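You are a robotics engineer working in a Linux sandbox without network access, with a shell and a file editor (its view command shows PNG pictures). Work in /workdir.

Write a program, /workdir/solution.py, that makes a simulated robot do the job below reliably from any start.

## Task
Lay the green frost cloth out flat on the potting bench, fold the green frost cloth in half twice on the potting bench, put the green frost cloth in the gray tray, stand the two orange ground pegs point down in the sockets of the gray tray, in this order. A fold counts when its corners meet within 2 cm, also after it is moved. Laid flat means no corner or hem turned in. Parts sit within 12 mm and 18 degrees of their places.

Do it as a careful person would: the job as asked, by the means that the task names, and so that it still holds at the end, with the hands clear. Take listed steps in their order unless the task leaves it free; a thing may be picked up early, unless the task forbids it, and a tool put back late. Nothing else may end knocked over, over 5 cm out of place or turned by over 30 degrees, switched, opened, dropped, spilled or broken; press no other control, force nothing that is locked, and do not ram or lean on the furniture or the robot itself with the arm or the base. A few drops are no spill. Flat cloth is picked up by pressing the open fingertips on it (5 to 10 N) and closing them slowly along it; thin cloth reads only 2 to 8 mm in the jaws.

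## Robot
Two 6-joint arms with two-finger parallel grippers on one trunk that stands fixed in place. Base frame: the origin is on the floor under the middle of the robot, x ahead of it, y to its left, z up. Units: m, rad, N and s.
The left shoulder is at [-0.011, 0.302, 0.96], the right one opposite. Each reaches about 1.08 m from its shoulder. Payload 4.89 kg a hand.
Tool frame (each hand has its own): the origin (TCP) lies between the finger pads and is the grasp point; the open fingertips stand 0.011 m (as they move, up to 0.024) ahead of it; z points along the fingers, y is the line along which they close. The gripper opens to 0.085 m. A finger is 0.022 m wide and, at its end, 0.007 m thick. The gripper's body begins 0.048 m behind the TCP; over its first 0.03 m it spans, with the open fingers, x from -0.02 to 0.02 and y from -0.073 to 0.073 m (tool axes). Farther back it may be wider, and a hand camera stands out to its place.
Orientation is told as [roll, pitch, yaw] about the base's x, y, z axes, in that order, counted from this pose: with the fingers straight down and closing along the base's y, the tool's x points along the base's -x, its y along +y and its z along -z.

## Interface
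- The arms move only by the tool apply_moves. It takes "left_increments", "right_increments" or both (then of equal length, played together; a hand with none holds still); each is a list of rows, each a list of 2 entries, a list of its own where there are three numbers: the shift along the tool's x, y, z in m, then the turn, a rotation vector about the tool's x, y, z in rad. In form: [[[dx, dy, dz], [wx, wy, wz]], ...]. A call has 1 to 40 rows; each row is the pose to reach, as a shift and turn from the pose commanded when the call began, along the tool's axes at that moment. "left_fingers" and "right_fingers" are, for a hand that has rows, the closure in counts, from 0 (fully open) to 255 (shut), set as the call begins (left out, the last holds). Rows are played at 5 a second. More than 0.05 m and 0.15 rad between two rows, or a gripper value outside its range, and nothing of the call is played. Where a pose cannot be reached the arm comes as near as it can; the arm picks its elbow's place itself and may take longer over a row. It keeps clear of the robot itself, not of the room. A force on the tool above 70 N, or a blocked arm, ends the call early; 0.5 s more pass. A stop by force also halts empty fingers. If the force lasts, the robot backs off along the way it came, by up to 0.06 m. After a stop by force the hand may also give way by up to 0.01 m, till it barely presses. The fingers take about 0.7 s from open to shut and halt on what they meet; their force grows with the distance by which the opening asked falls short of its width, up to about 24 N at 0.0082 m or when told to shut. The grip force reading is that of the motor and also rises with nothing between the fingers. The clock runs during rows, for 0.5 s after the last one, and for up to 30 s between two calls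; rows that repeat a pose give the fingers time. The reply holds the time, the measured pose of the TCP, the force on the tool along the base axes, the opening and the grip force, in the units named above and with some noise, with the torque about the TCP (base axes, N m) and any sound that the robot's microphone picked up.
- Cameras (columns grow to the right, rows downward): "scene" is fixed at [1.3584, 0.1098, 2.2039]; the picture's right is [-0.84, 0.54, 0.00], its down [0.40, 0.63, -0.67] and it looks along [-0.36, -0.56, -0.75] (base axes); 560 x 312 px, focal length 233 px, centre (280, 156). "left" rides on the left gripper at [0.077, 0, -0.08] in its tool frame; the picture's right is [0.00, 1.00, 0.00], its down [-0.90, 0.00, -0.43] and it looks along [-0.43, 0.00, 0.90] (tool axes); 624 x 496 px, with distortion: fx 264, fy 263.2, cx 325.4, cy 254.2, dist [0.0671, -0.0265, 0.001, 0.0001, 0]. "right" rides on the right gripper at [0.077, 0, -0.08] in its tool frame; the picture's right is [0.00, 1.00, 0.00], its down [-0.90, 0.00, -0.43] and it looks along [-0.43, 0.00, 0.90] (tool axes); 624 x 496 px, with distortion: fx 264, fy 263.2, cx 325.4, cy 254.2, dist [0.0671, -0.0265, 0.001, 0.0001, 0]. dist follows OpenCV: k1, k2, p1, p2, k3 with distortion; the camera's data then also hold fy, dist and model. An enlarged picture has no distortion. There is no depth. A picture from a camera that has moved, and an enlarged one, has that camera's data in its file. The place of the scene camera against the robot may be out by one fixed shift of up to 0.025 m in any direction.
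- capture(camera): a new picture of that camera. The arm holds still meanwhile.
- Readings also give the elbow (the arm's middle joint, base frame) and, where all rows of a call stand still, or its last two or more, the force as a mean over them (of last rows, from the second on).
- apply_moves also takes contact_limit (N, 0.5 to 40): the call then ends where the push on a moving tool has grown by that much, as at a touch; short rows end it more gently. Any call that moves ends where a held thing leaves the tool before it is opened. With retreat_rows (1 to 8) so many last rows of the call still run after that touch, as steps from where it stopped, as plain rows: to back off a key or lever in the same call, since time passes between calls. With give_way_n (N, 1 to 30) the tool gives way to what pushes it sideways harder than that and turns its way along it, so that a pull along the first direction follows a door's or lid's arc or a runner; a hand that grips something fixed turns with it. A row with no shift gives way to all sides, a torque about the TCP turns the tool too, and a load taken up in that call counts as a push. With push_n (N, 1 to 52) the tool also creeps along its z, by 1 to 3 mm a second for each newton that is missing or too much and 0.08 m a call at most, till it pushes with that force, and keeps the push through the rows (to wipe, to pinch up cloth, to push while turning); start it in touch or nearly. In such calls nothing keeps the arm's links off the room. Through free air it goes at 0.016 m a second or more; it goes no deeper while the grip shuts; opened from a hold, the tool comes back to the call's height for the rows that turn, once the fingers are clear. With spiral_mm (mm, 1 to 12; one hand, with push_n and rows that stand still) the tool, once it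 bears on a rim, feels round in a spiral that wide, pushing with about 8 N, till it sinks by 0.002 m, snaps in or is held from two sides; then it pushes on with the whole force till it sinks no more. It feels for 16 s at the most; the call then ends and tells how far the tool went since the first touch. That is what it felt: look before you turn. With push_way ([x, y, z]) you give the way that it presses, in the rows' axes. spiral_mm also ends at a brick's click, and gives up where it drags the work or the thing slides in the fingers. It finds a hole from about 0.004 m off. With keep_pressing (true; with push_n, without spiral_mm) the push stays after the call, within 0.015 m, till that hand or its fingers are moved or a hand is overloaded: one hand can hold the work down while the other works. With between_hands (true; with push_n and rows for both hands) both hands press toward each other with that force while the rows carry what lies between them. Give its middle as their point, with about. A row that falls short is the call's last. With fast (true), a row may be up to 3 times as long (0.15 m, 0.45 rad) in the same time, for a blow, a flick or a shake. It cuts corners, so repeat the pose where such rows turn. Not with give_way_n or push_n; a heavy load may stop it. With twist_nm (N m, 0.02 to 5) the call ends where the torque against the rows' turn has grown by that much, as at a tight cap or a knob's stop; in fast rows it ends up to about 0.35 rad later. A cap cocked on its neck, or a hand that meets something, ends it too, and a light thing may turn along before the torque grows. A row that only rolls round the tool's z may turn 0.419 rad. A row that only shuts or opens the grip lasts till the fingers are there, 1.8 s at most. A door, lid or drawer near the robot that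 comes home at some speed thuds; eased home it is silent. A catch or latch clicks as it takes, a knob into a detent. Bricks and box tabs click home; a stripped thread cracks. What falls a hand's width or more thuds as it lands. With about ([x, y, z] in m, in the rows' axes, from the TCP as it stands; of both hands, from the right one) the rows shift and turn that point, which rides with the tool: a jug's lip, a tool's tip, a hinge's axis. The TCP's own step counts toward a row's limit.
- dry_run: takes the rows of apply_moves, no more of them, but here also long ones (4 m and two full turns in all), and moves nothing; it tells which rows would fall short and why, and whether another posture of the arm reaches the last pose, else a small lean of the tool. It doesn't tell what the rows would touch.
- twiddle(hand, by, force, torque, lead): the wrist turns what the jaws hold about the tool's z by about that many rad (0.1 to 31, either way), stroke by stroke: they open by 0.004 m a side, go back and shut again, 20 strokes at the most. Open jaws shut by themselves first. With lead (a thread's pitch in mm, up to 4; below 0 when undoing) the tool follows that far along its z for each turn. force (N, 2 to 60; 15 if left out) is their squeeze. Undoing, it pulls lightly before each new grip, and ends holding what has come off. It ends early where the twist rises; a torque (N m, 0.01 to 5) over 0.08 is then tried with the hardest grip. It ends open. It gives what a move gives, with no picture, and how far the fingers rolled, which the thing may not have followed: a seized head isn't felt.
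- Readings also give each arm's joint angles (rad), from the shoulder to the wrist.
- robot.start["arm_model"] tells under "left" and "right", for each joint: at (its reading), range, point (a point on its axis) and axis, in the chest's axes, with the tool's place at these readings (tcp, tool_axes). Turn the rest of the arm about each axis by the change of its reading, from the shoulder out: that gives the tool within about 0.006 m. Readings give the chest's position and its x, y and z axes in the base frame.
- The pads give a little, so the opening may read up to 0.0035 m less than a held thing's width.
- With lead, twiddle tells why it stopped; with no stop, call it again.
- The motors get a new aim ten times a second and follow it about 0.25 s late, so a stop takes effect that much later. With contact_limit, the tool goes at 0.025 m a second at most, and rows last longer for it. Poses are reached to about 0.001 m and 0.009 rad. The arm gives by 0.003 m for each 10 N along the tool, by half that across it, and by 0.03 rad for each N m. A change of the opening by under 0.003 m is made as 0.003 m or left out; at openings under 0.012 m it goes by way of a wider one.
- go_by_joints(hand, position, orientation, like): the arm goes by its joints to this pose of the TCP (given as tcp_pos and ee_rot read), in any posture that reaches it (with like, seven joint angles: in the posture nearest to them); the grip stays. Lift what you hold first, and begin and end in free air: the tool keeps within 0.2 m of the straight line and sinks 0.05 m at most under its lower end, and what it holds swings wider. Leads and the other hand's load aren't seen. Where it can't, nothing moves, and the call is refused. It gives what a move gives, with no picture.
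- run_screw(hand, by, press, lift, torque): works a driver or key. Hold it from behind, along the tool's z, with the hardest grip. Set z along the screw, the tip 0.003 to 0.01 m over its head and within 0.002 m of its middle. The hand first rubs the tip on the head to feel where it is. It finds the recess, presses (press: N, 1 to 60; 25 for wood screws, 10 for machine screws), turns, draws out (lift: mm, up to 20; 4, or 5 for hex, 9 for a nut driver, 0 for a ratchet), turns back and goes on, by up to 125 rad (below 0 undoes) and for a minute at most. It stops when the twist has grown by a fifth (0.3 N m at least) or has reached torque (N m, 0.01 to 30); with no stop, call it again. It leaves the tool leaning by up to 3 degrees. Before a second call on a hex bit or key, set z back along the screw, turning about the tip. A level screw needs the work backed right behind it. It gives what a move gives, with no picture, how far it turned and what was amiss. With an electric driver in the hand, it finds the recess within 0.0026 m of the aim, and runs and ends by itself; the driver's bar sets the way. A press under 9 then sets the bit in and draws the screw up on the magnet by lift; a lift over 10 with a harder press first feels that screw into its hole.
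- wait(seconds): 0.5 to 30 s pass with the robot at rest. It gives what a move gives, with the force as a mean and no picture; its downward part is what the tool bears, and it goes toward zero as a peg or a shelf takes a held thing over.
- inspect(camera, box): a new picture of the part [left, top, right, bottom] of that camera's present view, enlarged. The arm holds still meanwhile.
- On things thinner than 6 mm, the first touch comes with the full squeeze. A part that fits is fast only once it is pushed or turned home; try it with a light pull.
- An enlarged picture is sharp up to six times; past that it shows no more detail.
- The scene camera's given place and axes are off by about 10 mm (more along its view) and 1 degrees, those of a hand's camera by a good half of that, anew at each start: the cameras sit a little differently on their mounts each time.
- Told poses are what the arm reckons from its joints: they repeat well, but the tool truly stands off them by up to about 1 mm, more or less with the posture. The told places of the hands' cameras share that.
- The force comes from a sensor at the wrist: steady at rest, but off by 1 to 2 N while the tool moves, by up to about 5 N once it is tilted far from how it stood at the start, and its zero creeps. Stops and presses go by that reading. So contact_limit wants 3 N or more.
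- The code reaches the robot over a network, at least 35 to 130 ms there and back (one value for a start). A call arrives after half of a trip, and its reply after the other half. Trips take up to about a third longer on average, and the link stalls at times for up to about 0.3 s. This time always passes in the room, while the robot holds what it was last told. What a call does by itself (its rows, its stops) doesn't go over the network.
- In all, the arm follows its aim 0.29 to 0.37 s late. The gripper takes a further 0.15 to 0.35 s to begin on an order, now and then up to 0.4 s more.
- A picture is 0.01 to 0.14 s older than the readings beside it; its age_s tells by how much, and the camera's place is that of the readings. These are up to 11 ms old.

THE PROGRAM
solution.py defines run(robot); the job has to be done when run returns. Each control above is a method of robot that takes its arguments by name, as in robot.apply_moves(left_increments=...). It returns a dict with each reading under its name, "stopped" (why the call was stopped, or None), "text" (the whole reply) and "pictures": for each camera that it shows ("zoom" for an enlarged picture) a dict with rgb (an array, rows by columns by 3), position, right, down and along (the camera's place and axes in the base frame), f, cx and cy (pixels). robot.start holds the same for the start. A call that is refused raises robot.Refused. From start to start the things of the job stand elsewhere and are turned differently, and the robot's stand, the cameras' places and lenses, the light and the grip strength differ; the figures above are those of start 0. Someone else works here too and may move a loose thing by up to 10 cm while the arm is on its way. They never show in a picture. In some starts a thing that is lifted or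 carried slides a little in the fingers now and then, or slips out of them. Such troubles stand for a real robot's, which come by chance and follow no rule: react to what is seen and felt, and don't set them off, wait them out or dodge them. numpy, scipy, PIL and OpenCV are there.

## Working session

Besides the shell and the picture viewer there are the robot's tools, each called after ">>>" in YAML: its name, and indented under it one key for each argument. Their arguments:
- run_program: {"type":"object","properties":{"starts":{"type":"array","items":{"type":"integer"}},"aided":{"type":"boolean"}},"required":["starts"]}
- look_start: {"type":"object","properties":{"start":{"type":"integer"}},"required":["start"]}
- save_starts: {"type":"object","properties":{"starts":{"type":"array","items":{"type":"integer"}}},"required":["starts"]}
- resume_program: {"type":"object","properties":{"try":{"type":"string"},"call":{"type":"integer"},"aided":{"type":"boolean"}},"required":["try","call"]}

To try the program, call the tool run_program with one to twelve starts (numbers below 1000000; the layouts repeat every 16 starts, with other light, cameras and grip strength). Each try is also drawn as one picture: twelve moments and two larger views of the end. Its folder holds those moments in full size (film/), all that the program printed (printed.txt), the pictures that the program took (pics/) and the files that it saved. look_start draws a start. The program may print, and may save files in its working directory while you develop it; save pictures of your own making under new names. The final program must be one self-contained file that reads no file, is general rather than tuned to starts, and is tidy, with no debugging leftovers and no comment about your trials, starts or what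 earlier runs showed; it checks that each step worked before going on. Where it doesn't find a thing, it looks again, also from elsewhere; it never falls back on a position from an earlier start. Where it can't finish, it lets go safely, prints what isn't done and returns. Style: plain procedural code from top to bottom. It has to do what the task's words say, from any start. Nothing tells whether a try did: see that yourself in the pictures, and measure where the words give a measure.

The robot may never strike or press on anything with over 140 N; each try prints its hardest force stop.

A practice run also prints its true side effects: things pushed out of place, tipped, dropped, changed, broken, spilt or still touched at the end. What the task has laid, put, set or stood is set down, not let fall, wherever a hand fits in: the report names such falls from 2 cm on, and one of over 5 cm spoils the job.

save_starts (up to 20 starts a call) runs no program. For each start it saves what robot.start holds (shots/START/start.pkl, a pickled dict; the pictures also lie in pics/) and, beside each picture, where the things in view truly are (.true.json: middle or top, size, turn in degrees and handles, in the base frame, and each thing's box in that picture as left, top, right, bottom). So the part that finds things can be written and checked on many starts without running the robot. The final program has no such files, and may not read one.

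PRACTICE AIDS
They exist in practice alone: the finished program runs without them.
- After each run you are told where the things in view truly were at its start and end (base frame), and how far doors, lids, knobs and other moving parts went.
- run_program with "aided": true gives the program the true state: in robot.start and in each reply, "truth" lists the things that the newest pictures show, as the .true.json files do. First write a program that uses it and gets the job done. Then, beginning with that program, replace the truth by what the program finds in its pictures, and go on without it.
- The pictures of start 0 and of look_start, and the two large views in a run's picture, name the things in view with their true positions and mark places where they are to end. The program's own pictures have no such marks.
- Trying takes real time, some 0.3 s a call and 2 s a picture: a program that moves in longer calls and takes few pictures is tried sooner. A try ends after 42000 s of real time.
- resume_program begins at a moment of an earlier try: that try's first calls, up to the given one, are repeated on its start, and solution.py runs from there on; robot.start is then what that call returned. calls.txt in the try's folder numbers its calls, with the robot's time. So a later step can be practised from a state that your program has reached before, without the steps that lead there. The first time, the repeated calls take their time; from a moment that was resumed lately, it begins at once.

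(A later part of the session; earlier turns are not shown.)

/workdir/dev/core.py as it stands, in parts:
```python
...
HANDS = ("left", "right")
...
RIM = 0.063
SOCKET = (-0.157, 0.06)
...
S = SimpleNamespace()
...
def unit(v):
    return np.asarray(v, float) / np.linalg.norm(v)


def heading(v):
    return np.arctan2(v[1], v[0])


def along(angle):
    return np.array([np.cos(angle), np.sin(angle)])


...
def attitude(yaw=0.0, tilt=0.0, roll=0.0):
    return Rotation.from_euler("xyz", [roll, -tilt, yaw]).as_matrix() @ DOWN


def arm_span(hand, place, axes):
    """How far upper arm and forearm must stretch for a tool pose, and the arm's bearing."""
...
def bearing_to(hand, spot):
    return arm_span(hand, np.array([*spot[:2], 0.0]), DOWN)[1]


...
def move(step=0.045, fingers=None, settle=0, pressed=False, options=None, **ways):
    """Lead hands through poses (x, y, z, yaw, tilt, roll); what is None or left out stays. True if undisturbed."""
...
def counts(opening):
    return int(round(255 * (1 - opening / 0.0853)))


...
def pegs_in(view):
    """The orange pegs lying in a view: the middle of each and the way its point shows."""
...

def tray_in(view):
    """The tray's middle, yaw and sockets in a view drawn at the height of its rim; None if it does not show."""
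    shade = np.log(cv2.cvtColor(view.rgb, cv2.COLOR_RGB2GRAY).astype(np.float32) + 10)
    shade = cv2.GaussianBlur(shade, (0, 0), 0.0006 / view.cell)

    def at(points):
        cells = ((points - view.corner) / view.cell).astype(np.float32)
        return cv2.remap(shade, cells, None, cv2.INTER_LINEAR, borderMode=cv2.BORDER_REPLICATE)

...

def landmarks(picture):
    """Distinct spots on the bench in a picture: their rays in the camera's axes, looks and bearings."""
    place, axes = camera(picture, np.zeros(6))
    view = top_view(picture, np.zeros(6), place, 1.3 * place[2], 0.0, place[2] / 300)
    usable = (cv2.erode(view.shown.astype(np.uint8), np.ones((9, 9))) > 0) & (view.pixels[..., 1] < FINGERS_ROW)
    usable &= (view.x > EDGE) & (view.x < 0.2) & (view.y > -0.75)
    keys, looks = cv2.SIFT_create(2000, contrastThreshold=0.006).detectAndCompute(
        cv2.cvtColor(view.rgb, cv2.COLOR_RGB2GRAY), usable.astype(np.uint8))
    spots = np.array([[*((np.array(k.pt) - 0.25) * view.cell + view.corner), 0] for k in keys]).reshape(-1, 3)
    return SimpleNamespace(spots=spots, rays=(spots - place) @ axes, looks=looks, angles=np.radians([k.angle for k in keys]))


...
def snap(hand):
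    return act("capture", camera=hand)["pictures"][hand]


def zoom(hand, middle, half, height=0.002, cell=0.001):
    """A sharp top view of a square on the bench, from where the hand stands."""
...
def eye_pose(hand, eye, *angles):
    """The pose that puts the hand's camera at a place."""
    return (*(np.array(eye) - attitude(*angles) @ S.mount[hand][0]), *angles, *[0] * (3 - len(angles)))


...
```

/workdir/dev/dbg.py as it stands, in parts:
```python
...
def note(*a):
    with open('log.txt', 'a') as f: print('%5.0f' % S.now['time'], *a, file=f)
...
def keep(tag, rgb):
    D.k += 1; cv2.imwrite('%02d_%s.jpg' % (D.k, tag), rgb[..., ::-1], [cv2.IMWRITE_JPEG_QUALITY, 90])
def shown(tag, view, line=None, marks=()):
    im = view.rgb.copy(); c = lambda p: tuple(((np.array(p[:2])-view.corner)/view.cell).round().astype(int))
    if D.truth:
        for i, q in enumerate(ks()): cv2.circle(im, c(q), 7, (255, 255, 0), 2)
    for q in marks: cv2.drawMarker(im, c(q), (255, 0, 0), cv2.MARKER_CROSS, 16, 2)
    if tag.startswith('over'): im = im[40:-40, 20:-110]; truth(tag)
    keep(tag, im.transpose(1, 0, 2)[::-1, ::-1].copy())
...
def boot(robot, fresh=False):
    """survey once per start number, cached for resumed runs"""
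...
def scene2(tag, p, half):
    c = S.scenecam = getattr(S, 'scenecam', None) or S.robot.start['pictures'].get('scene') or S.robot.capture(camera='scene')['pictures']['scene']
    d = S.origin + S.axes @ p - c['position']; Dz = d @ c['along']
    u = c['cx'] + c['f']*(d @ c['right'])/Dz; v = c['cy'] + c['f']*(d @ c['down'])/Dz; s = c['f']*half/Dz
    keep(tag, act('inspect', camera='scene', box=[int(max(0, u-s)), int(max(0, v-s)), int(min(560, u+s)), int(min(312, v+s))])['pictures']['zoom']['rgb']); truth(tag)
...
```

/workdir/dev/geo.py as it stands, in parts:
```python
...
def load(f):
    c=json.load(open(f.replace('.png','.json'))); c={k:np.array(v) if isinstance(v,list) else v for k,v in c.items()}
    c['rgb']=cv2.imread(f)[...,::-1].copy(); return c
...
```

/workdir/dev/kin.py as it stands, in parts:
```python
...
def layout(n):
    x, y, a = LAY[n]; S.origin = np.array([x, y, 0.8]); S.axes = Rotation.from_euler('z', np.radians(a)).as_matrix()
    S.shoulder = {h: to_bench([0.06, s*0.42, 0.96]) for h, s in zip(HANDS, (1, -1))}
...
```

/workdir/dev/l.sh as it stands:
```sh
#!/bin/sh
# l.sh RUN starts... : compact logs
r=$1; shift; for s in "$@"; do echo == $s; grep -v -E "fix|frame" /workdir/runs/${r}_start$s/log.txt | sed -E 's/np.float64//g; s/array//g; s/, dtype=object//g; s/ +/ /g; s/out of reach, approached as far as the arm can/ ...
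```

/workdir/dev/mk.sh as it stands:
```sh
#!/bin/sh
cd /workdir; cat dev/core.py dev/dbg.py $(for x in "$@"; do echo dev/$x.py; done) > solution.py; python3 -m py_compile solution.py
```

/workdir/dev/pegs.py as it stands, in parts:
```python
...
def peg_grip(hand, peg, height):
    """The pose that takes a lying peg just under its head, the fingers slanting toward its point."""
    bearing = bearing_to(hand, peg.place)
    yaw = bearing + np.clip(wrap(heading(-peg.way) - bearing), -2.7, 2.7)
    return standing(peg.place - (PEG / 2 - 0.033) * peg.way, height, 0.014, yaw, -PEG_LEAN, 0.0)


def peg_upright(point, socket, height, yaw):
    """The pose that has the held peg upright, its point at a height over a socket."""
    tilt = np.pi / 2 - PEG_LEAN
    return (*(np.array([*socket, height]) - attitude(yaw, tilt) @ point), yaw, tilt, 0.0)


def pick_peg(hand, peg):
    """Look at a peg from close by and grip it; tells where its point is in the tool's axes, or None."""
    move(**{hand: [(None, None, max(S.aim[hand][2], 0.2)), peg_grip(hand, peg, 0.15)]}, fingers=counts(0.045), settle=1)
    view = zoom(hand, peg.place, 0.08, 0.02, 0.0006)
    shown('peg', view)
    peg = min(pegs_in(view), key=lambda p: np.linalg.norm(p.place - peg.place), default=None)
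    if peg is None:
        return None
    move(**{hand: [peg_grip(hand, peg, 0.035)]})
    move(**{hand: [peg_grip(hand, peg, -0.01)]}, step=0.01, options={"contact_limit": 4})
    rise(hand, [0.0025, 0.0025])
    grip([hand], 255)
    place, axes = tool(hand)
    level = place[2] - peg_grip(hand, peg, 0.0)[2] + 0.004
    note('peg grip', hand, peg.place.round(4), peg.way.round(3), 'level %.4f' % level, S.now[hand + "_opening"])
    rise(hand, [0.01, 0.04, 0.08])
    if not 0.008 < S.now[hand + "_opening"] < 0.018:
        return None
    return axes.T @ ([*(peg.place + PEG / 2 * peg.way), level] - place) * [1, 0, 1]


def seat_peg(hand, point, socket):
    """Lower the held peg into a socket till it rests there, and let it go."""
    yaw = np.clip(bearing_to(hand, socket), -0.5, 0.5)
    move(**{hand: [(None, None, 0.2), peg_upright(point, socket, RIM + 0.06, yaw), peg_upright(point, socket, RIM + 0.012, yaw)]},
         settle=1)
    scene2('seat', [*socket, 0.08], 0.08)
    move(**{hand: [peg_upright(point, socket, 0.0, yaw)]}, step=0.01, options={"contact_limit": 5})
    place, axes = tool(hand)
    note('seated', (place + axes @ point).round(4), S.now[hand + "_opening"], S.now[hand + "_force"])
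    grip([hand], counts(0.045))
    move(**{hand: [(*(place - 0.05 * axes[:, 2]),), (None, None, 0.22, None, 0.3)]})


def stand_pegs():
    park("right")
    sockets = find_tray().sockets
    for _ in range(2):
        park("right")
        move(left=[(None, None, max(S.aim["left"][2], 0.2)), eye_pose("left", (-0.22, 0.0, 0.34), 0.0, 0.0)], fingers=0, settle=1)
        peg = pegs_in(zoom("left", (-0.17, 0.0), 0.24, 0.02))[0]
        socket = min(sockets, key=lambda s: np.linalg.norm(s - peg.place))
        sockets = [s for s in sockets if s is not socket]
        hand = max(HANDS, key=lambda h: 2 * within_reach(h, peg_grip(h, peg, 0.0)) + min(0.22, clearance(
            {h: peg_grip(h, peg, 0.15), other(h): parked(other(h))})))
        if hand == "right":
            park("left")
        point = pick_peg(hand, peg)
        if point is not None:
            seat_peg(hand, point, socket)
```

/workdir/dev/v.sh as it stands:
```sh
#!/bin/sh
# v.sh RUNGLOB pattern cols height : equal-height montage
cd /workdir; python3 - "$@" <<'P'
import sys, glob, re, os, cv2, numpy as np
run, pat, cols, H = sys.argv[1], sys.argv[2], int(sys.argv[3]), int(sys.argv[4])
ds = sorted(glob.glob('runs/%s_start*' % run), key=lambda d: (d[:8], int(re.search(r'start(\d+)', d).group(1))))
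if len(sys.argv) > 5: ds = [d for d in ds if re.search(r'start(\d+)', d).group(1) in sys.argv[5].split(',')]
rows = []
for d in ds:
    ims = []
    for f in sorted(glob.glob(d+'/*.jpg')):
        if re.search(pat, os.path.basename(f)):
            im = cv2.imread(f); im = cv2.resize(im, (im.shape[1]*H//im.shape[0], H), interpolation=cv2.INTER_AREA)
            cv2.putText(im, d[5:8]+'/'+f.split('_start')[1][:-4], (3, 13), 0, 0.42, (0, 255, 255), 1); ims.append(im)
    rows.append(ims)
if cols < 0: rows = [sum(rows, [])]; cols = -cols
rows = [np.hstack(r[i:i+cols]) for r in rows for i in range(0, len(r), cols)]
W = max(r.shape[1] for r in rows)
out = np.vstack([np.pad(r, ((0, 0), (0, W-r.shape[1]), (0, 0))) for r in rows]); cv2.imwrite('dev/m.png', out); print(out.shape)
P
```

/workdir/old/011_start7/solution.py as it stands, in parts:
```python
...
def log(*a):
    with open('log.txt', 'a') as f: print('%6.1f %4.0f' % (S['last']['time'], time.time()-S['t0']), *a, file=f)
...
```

View /workdir/dev/m.png

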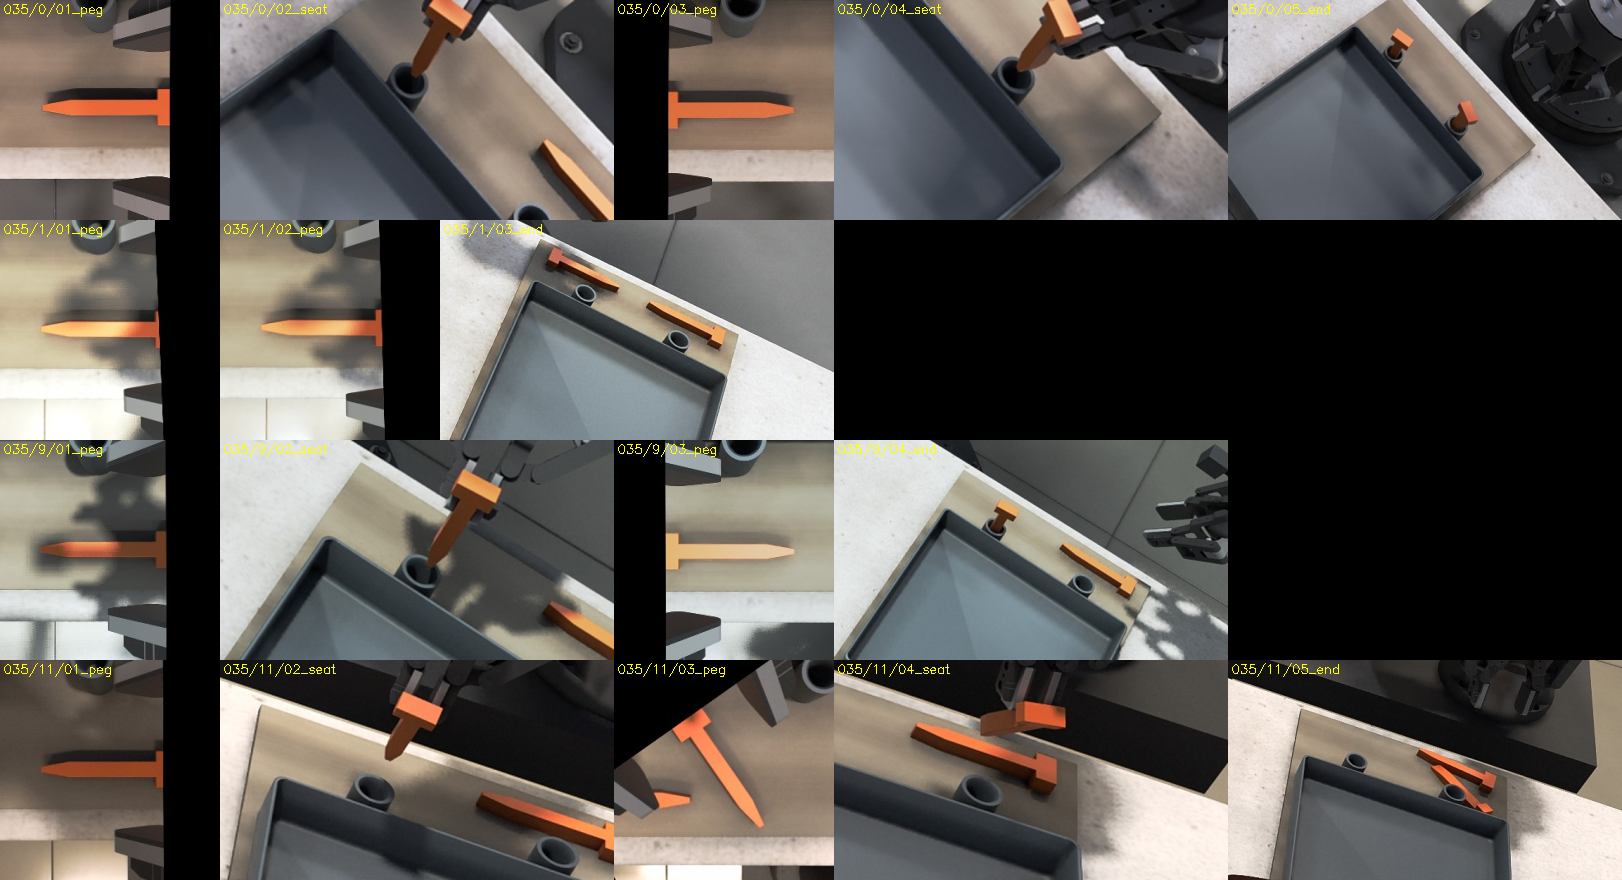

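```bash
cd /workdir; for s in 1 9 11; do echo L$s; grep probe runs/035_start$s/log.txt | sed -E "s/'every row is in reach'/./g; s/['\"]right hand would fall short: row 1 \(row 1: (the arm would meet the robot's body|joint 6|the arm can't)[^\"']*['\"]/\1/g; s/the arm would meet the robot's body/B/g; s/the arm can't/P/g; s/joint 6/J/g" | cut -c7-90; done; python3 - <<'P'
exec(open('/workdir/dev/kin.py').read().split("def skeleton")[0]); exec(open('/workdir/dev/pegs.py').read())
point=attitude(0,-0.65).T@np.array([-0.08,0,-0.018])
for n in (11,15,1):
  layout(n)
  for sy in (0.06,-0.06):
    for h in HANDS:
        print(n,sy,h,[round(arm_span(h,np.array(p[:3]),attitude(*p[3:]))[0],2) for yaw in np.arange(-2,2.1,0.5) for p in [peg_upright(point,(-0.157,sy),0.01,yaw)]])
P
python3 -c "
import json;d=json.load(open('/workdir/start0/pics/000_scene.json'));print(list(d))"
```

```text
L1
probe -0.57 0.25 1.6 0 [., ., ., ., J, J]
probe -0.57 0.08 1.6 0 [., ., ., B, B, B]
probe -0.57 0.25 1.6 0.5 [., ., ., ., J, J]
probe -0.57 0.08 1.6 0.5 [., ., ., B, B, B]
probe -0.57 0.25 0 0 [., ., ., ., B, B]
probe -0.57 0.08 0 0 [., ., B, B, B, B]
probe -0.65 0.25 1.6 0 [., ., ., ., J, J]
probe -0.65 0.08 1.6 0 [., ., ., ., J, J]
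probe -0.65 0.25 1.6 0.5 [., ., ., ., J, J]
probe -0.65 0.08 1.6 0.5 [., ., ., ., J, J]
probe -0.65 0.25 0 0 [., ., ., ., ., .]
probe -0.65 0.08 0 0 [., ., ., ., ., B]
L9
probe -0.57 0.25 1.6 0 [., ., ., ., P, P]
probe -0.57 0.08 1.6 0 [., ., B, B, B, B]
probe -0.57 0.25 1.6 0.5 [., ., B, B, B, B]
probe -0.57 0.08 1.6 0.5 [B, B, B, B, B, B]
probe -0.57 0.25 0 0 [., ., ., ., B, B]
probe -0.57 0.08 0 0 [., ., B, B, B, B]
probe -0.65 0.25 1.6 0 [., ., ., ., J, J]
probe -0.65 0.08 1.6 0 [., ., ., B, B, B]
probe -0.65 0.25 1.6 0.5 [., ., ., ., J, J]
probe -0.65 0.08 1.6 0.5 [., ., B, B, B, B]
probe -0.65 0.25 0 0 [., ., ., ., B, B]
probe -0.65 0.08 0 0 [., ., B, B, B, B]
L11
probe -0.57 0.25 1.6 0 [., ., ., ., ., .]
probe -0.57 0.08 1.6 0 [., ., ., B, B, B]
probe -0.57 0.25 1.6 0.5 [., B, B, B, B, B]
probe -0.57 0.08 1.6 0.5 [B, B, B, B, B, B]
probe -0.57 0.25 0 0 [., ., ., ., ., .]
probe -0.57 0.08 0 0 [., ., ., B, B, B]
probe -0.65 0.25 1.6 0 [., ., ., ., B, B]
probe -0.65 0.08 1.6 0 [., B, B, B, B, B]
probe -0.65 0.25 1.6 0.5 [., B, B, B, B, B]
probe -0.65 0.08 1.6 0.5 [B, B, B, B, B, B]
probe -0.65 0.25 0 0 [., ., ., ., B, B]
probe -0.65 0.08 0 0 [., B, B, B, B, B]
11 0.06 left [np.float64(0.35), np.float64(0.26), np.float64(0.17), np.float64(0.16), np.float64(0.09), np.float64(0.07), np.float64(0.18), np.float64(0.3), np.float64(0.39)]
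11 0.06 right [np.float64(0.99), np.float64(0.97), np.float64(0.9), np.float64(0.79), np.float64(0.68), np.float64(0.6), np.float64(0.55), np.float64(0.55), np.float64(0.6)]
11 -0.06 left [np.float64(0.32), np.float64(0.21), np.float64(0.11), np.float64(0.07), np.float64(0.08), np.float64(0.18), np.float64(0.3), np.float64(0.41), np.float64(0.47)]
11 -0.06 right [np.float64(0.88), np.float64(0.85), np.float64(0.78), np.float64(0.67), np.float64(0.56), np.float64(0.49), np.float64(0.44), np.float64(0.44), np.float64(0.5)]
15 0.06 left [np.float64(0.48), np.float64(0.36), np.float64(0.23), np.float64(0.15), np.float64(0.16), np.float64(0.24), np.float64(0.33), np.float64(0.44), np.float64(0.54)]
15 0.06 right [np.float64(1.01), np.float64(0.97), np.float64(0.88), np.float64(0.77), np.float64(0.67), np.float64(0.6), np.float64(0.57), np.float64(0.59), np.float64(0.65)]
15 -0.06 left [np.float64(0.46), np.float64(0.33), np.float64(0.22), np.float64(0.19), np.float64(0.24), np.float64(0.32), np.float64(0.42), np.float64(0.53), np.float64(0.62)]
15 -0.06 right [np.float64(0.91), np.float64(0.86), np.float64(0.77), np.float64(0.65), np.float64(0.56), np.float64(0.49), np.float64(0.47), np.float64(0.49), np.float64(0.57)]
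1 0.06 left [np.float64(0.94), np.float64(0.82), np.float64(0.71), np.float64(0.64), np.float64(0.63), np.float64(0.66), np.float64(0.73), np.float64(0.82), np.float64(0.94)]
1 0.06 right [np.float64(0.8), np.float64(0.77), np.float64(0.69), np.float64(0.57), np.float64(0.47), np.float64(0.4), np.float64(0.35), np.float64(0.37), np.float64(0.44)]
1 -0.06 left [np.float64(0.92), np.float64(0.8), np.float64(0.7), np.float64(0.65), np.float64(0.64), np.float64(0.69), np.float64(0.76), np.float64(0.86), np.float64(0.98)]
1 -0.06 right [np.float64(0.7), np.float64(0.65), np.float64(0.57), np.float64(0.45), np.float64(0.35), np.float64(0.28), np.float64(0.24), np.float64(0.27), np.float64(0.37)]
['position', 'right', 'down', 'along', 'f', 'cx', 'cy', 'age_s']
```

```bash
cd /workdir
python3 - <<'P'
s = open('dev/core.py').read()
a = s.index('def tray_in(view):'); b = s.index('def landmarks(')
s = s[:a] + '''def shade_of(view):
    """A function that gives the view's brightness, on a logarithmic scale, at places."""
    shade = np.log(cv2.cvtColor(view.rgb, cv2.COLOR_RGB2GRAY).astype(np.float32) + 10)
    shade = cv2.GaussianBlur(shade, (0, 0), 0.0006 / view.cell)
    return lambda points: cv2.remap(shade, ((points - view.corner) / view.cell).astype(np.float32), None,
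                                    cv2.INTER_LINEAR, borderMode=cv2.BORDER_REPLICATE)


def rings_in(view):
    """Places that look like a socket's mouth in a view drawn at its height, with their merits, the best first."""
    at, grid = shade_of(view), np.dstack([view.x, view.y])
    rings = sum(np.tanh((at(grid + 0.012 * way) - at(grid + 0.0085 * way)) / 0.2)
                for way in along(np.arange(16) * np.pi / 8).T) / 16 * view.shown
    rings = cv2.GaussianBlur(rings.astype(np.float32), (0, 0), 0.0007 / view.cell)
    peaks = (rings == cv2.dilate(rings, np.ones((15, 15)))) & (rings > 0.35)
    return sorted(zip(grid[peaks], rings[peaks]), key=lambda ring: -ring[1])[:25]


def tray_in(view):
    """The tray's middle, yaw and sockets in a view drawn at the height of its rim; None if it does not show."""
    at, rings, best = shade_of(view), rings_in(view), (0.9, None)
    for left, left_merit in rings:
        for right, right_merit in rings:
            if abs(np.linalg.norm(left - right) - 2 * SOCKET[1]) < 0.006:
                across = unit(left - right)
                ahead = np.array([across[1], -across[0]])
                middle = (left + right) / 2 - SOCKET[0] * ahead
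                walls = middle + np.array([np.outer(np.linspace(-0.13, 0.0, 30), ahead) + side * 0.122 * across
                                           for side in (1, -1)])
                rim = np.tanh(np.ptp([at(walls + shift * across) for shift in np.linspace(-0.004, 0.004, 7)], axis=0) / 0.3)
                merit = min(left_merit, right_merit) + rim.mean(1).min()
                if merit > best[0]:
                    best = merit, SimpleNamespace(middle=middle, yaw=heading(ahead), sockets=[left, right], merit=merit)
    return best[1]


''' + s[b:]
open('dev/core.py','w').write(s)
s = open('dev/pegs.py').read()
s = s.replace('''    move(**{hand: [(None, None, max(S.aim[hand][2], 0.2)), peg_grip(hand, peg, 0.15)]}, fingers=counts(0.045), settle=1)
    view = zoom(hand, peg.place, 0.08, 0.02, 0.0006)''', '''    above = eye_pose(hand, (*peg.place, 0.24), peg_grip(hand, peg, 0.0)[3], -0.25)
    move(**{hand: [(None, None, max(S.aim[hand][2], 0.15)), above]}, fingers=counts(0.045), settle=1)
    view = zoom(hand, peg.place, 0.08, 0.025, 0.0006)''')
s = s.replace('''    move(**{hand: [peg_grip(hand, peg, 0.035)]})''', '''    move(**{hand: [peg_grip(hand, peg, z) for z in (0.08, 0.035)]})''')
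s = s.replace('''    yaw = np.clip(bearing_to(hand, socket), -0.5, 0.5)
    move(**{hand: [(None, None, 0.2), peg_upright(point, socket, RIM + 0.06, yaw), peg_upright(point, socket, RIM + 0.012, yaw)]},
         settle=1)
    scene2('seat', [*socket, 0.08], 0.08)
''', '''    yaws = np.arange(-3, 17) / 10
    spans = np.array([arm_span(hand, np.array(p[:3]), attitude(*p[3:]))[0] for y in yaws for p in [peg_upright(point, socket, 0.0, y)]])
    yaw = yaws[np.argmin(np.abs(yaws) + 100 * np.maximum(0, np.abs(spans - 0.53) - 0.24))]
    move(**{hand: [(None, None, 0.2), peg_upright(point, socket, RIM + 0.08, yaw), peg_upright(point, socket, RIM + 0.03, yaw)]},
         settle=1)
    pic = snap(hand); keep('hand', pic['rgb']); pickle.dump((pic, S.fix[hand], S.mount[hand], point), open('hand%d.pkl' % D.k, 'wb'))
    view = zoom(hand, socket, 0.05, RIM, 0.0005); shown('ring', view)
    note('rings', yaw, [((p - socket).round(4), round(float(m), 2)) for p, m in rings_in(view)[:3]], point.round(4))
''')
s = s.replace('''        peg = pegs_in(zoom("left", (-0.17, 0.0), 0.24, 0.02))[0]
        socket = min(sockets, key=lambda s: np.linalg.norm(s - peg.place))
        sockets = [s for s in sockets if s is not socket]
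''', '''        view = zoom("left", (-0.17, 0.0), 0.24, 0.025); shown('kit', view)
        peg = max(pegs_in(view), key=lambda p: p.place[1])
        socket = sockets.pop(0)
''')
open('dev/pegs.py','w').write(s)
P
cat > dev/x11.py <<'E'
def run(robot):
    boot(robot); stand_pegs(); scene2('end', [-0.157, 0, 0.06], 0.15)
E
dev/mk.sh pegs x11
```

```text
(no output)
```

>>> run_program:
  starts: [1,9,11,15]
  aided: true

```text
start 1: the program ran to its end; ended at 53 s after 31 calls; force stops 0; side effects: none; picture: runs/036_start1/film.png
truly, at the start (base frame, m): green frost cloth middle [0.34, -0.665, 0.82], its own corners [[0.395, -0.575, 0.801], [0.279, -0.554, 0.814], [0.28, -0.793, 0.806], [0.451, -0.769, 0.801]], 28% lying open; potting bench top [1.04, -0.459, 0.8], turned -135.0 degrees; gray tray top [0.752, -0.399, 0.817], turned -135.0 degrees; orange ground peg middle [0.64, -0.19, 0.82], turned 135.0 degrees; orange ground peg middle [0.544, -0.286, 0.82], turned -45.0 degrees
truly, at the end (base frame, m): green frost cloth middle [0.34, -0.665, 0.82], its own corners [[0.395, -0.575, 0.801], [0.279, -0.554, 0.814], [0.28, -0.793, 0.806], [0.451, -0.769, 0.801]], 28% lying open; gray tray top [0.751, -0.397, 0.817], turned -135.0 degrees; orange ground peg middle [0.681, -0.243, 0.865], turned 46.0 degrees; orange ground peg middle [0.632, -0.245, 0.82], turned -45.0 degrees; frost kit board middle [0.716, -0.362, 0.806], turned -135.0 degrees; gray tray middle [0.742, -0.388, 0.838], turned -135.0 degrees

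start 9: the program ran to its end; ended at 23 s after 14 calls; force stops 0; side effects: none; picture: runs/036_start9/film.png
truly, at the start (base frame, m): green frost cloth middle [0.403, -0.529, 0.823], its own corners [[0.45, -0.435, 0.801], [0.331, -0.432, 0.813], [0.396, -0.646, 0.805], [0.426, -0.566, 0.842]], 21% lying open; gray tray top [0.823, -0.328, 0.817], turned -135.0 degrees; orange ground peg middle [0.711, -0.119, 0.82], turned 135.0 degrees; orange ground peg middle [0.615, -0.216, 0.82], turned -45.0 degrees; small spray bottle middle [0.308, -0.923, 0.912], turned 65.0 degrees
truly, at the end (base frame, m): green frost cloth middle [0.403, -0.529, 0.823], its own corners [[0.45, -0.435, 0.801], [0.331, -0.432, 0.813], [0.396, -0.646, 0.805], [0.426, -0.566, 0.842]], 21% lying open; gray tray top [0.823, -0.328, 0.817], turned -135.0 degrees; orange ground peg middle [0.711, -0.119, 0.82], turned 135.0 degrees; orange ground peg middle [0.615, -0.216, 0.82], turned -45.0 degrees; frost kit board middle [0.786, -0.291, 0.806], turned -135.0 degrees; gray tray middle [0.814, -0.319, 0.838], turned -135.0 degrees; potting scoop middle [1.019, -0.108, 0.821], turned -138.0 degrees; small spray bottle middle [0.308, -0.923, 0.912], turned 65.0 degrees; ball of twine middle [1.058, -0.23, 0.835], turned -112.0 degrees; plant label middle [1.141, -0.172, 0.801], turned -135.0 degrees

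start 11: the program ran to its end; ended at 35 s after 24 calls; force stops 0; side effects: none; picture: runs/036_start11/film.png
truly, at the start (base frame, m): green frost cloth middle [0.374, -0.087, 0.828], its own corners [[0.309, 0.017, 0.801], [0.263, -0.108, 0.814], [0.476, -0.192, 0.801], [0.367, -0.023, 0.859]], 17% lying open; potting bench top [0.76, 0.46, 0.8], turned -90.0 degrees; gray tray top [0.514, 0.3, 0.817], turned -90.0 degrees; orange ground peg middle [0.287, 0.368, 0.82], turned 180.0 degrees; orange ground peg middle [0.287, 0.232, 0.82], turned 0.0 degrees; pouch top middle [0.819, 0.343, 0.927]; gray tray middle [0.501, 0.3, 0.838], turned -90.0 degrees; small spray bottle middle [0.57, -0.485, 0.912], turned 110.0 degrees; mycorrhizae pouch middle [0.759, 0.378, 0.854], turned -121.0 degrees; frost kit board middle [0.462, 0.3, 0.806], turned -90.0 degrees; ball of twine middle [0.612, 0.514, 0.835], turned -90.0 degrees; potting scoop middle [0.5, 0.57, 0.821], turned -80.0 degrees
truly, at the end (base frame, m): green frost cloth middle [0.374, -0.087, 0.828], its own corners [[0.309, 0.017, 0.801], [0.263, -0.108, 0.814], [0.476, -0.192, 0.801], [0.367, -0.023, 0.859]], 17% lying open; potting bench top [0.76, 0.46, 0.8], turned -90.0 degrees; gray tray top [0.514, 0.3, 0.817], turned -90.0 degrees; orange ground peg middle [0.287, 0.368, 0.82], turned 180.0 degrees; orange ground peg middle [0.287, 0.232, 0.82], turned 0.0 degrees; small spray bottle trigger middle [0.58, -0.514, 0.98], turned to -0.0 degrees (shut 0.0, open 20.0); frost kit board middle [0.462, 0.3, 0.806], turned -90.0 degrees; small spray bottle middle [0.57, -0.485, 0.912], turned 110.0 degrees; gray tray middle [0.501, 0.3, 0.838], turned -90.0 degrees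; potting scoop middle [0.5, 0.57, 0.821], turned -80.0 degrees; ball of twine middle [0.612, 0.514, 0.835], turned -90.0 degrees
truly, parts that move: small spray bottle trigger turns from 0 (shut) to 20 (open) degrees: -0 at the start, -0 to -0 on the way, -0 at the end

start 15: the program ran to its end; ended at 93 s after 58 calls; force stops 0; side effects: none; picture: runs/036_start15/film.png
truly, at the start (base frame, m): green frost cloth middle [0.499, -0.212, 0.826], its own corners [[0.478, -0.095, 0.801], [0.395, -0.194, 0.815], [0.569, -0.316, 0.801], [0.605, -0.175, 0.801]], 21% lying open; gray tray top [0.664, 0.25, 0.817], turned -90.0 degrees; orange ground peg middle [0.437, 0.318, 0.82], turned 180.0 degrees; orange ground peg middle [0.437, 0.182, 0.82], turned 0.0 degrees; gray tray middle [0.651, 0.25, 0.838], turned -90.0 degrees; frost kit board middle [0.612, 0.25, 0.806], turned -90.0 degrees; small spray bottle trigger middle [0.73, -0.564, 0.98], turned to -0.0 degrees (shut 0.0, open 20.0); small spray bottle middle [0.72, -0.535, 0.912], turned 110.0 degrees
truly, at the end (base frame, m): green frost cloth middle [0.499, -0.212, 0.826], its own corners [[0.478, -0.095, 0.801], [0.395, -0.194, 0.815], [0.569, -0.316, 0.801], [0.605, -0.175, 0.801]], 21% lying open; gray tray top [0.664, 0.25, 0.817], turned -90.0 degrees; orange ground peg middle [0.506, 0.308, 0.865], turned 143.0 degrees; orange ground peg middle [0.507, 0.189, 0.865], turned 113.0 degrees; frost kit board middle [0.612, 0.25, 0.806], turned -90.0 degrees; gray tray middle [0.651, 0.25, 0.838], turned -90.0 degrees; small spray bottle trigger middle [0.73, -0.564, 0.98], turned to -0.0 degrees (shut 0.0, open 20.0); small spray bottle middle [0.72, -0.535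, 0.912], turned 110.0 degrees
truly, parts that move: small spray bottle trigger turns from 0 (shut) to 20 (open) degrees: -0 at the start, -0 to -0 on the way, -0 at the end
```

```bash
cd /workdir; X="end open" W=220 dev/l.sh 036 1 9 11 15; dev/v.sh 036 'peg|hand|ring|kit' 8 200
```

```text
== 1
 20 peg grip left [-0.2262 0.0685] [-0.001 -1. ] level 0.0175 0.0111
 27 rings 0.0 [(([0.002 ,0.0005]),0.93),(([-0.0255,0.0195]),0.61),(([-0.026 ,-0.0205]),0.57)] [0.0496 0. 0.0644]
 31 seated [-0.1568 0.0603 0.0143] 0.0107 [-1.2,-0.6,-1.2]
 52 peg grip right [-0.2248 -0.0678] [0.005 1. ] level 0.0158 0.0
== 9
== 11
 13 SHORT {'left': (([-0.23,0.11,0.12]),([-0.22600499,0.09815593,0.06075964,1.56813088,-0.65 ,0. ]))} ["left hand : row 3 (row 3: the arm would meet the robot's body; short by 0.008 m and 0.07 rad)"]
 14 SHORT {'left': (([-0.23,0.11,0.12]),([-0.22600499,0.09815593,0.01575964,1.56813088,-0.65 ,0. ]))} ["left hand : row 1 (row 1: the arm would meet the robot's body; short by 0.005 m and 0.087 rad)"]
 17 peg grip left [-0.2261 0.0686] [-0.003 -1. ] level 0.1025 0.0
 29 SHORT {'left': (([-0.23,0.11,0.12]),([-0.22580769,0.09843433,0.06075964,1.57195097,-0.65 ,0. ]))} ["left hand : row 3 (row 3: the arm would meet the robot's body; short by 0.006 m and 0.052 rad)"]
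 30 SHORT {'left': (([-0.23,0.11,0.12]),([-0.22580769,0.09843433,0.01575964,1.57195097,-0.65 ,0. ]))} ["left hand : row 1 (row 1: the arm would meet the robot's body; short by 0.005 m and 0.087 rad)"]
 33 peg grip left [-0.2258 0.0689] [ 0.001 -1. ] level 0.0990 0.0
== 15
 48 peg grip left [-0.2252 0.0692] [-0.011 -1. ] level 0.0178 0.0107
 54 rings 0.9 [(([0.001 ,0.0015]),0.99),(([-0.0095,0.0035]),0.73),(([-0.0285,-0.034 ]),0.68)] [0.0484 0. 0.0642]
 58 seated [-0.1566 0.0612 0.0196] 0.0107 [-1.5,-0.4,2.5]
 77 peg grip left [-0.2265 -0.0672] [0.008 1. ] level 0.0178 0.0107
 84 rings 0.4 [(([0.001,0.002]),0.93),(([-0.0245,-0.031 ]),0.56),(([-0.0245,0.0135]),0.54)] [ 0.0482 -0. 0.0646]
 89 seated [-0.1577 -0.0607 0.0174] 0.0107 [-2.1,-0.9,2.1]
(800, 1702, 3)
```

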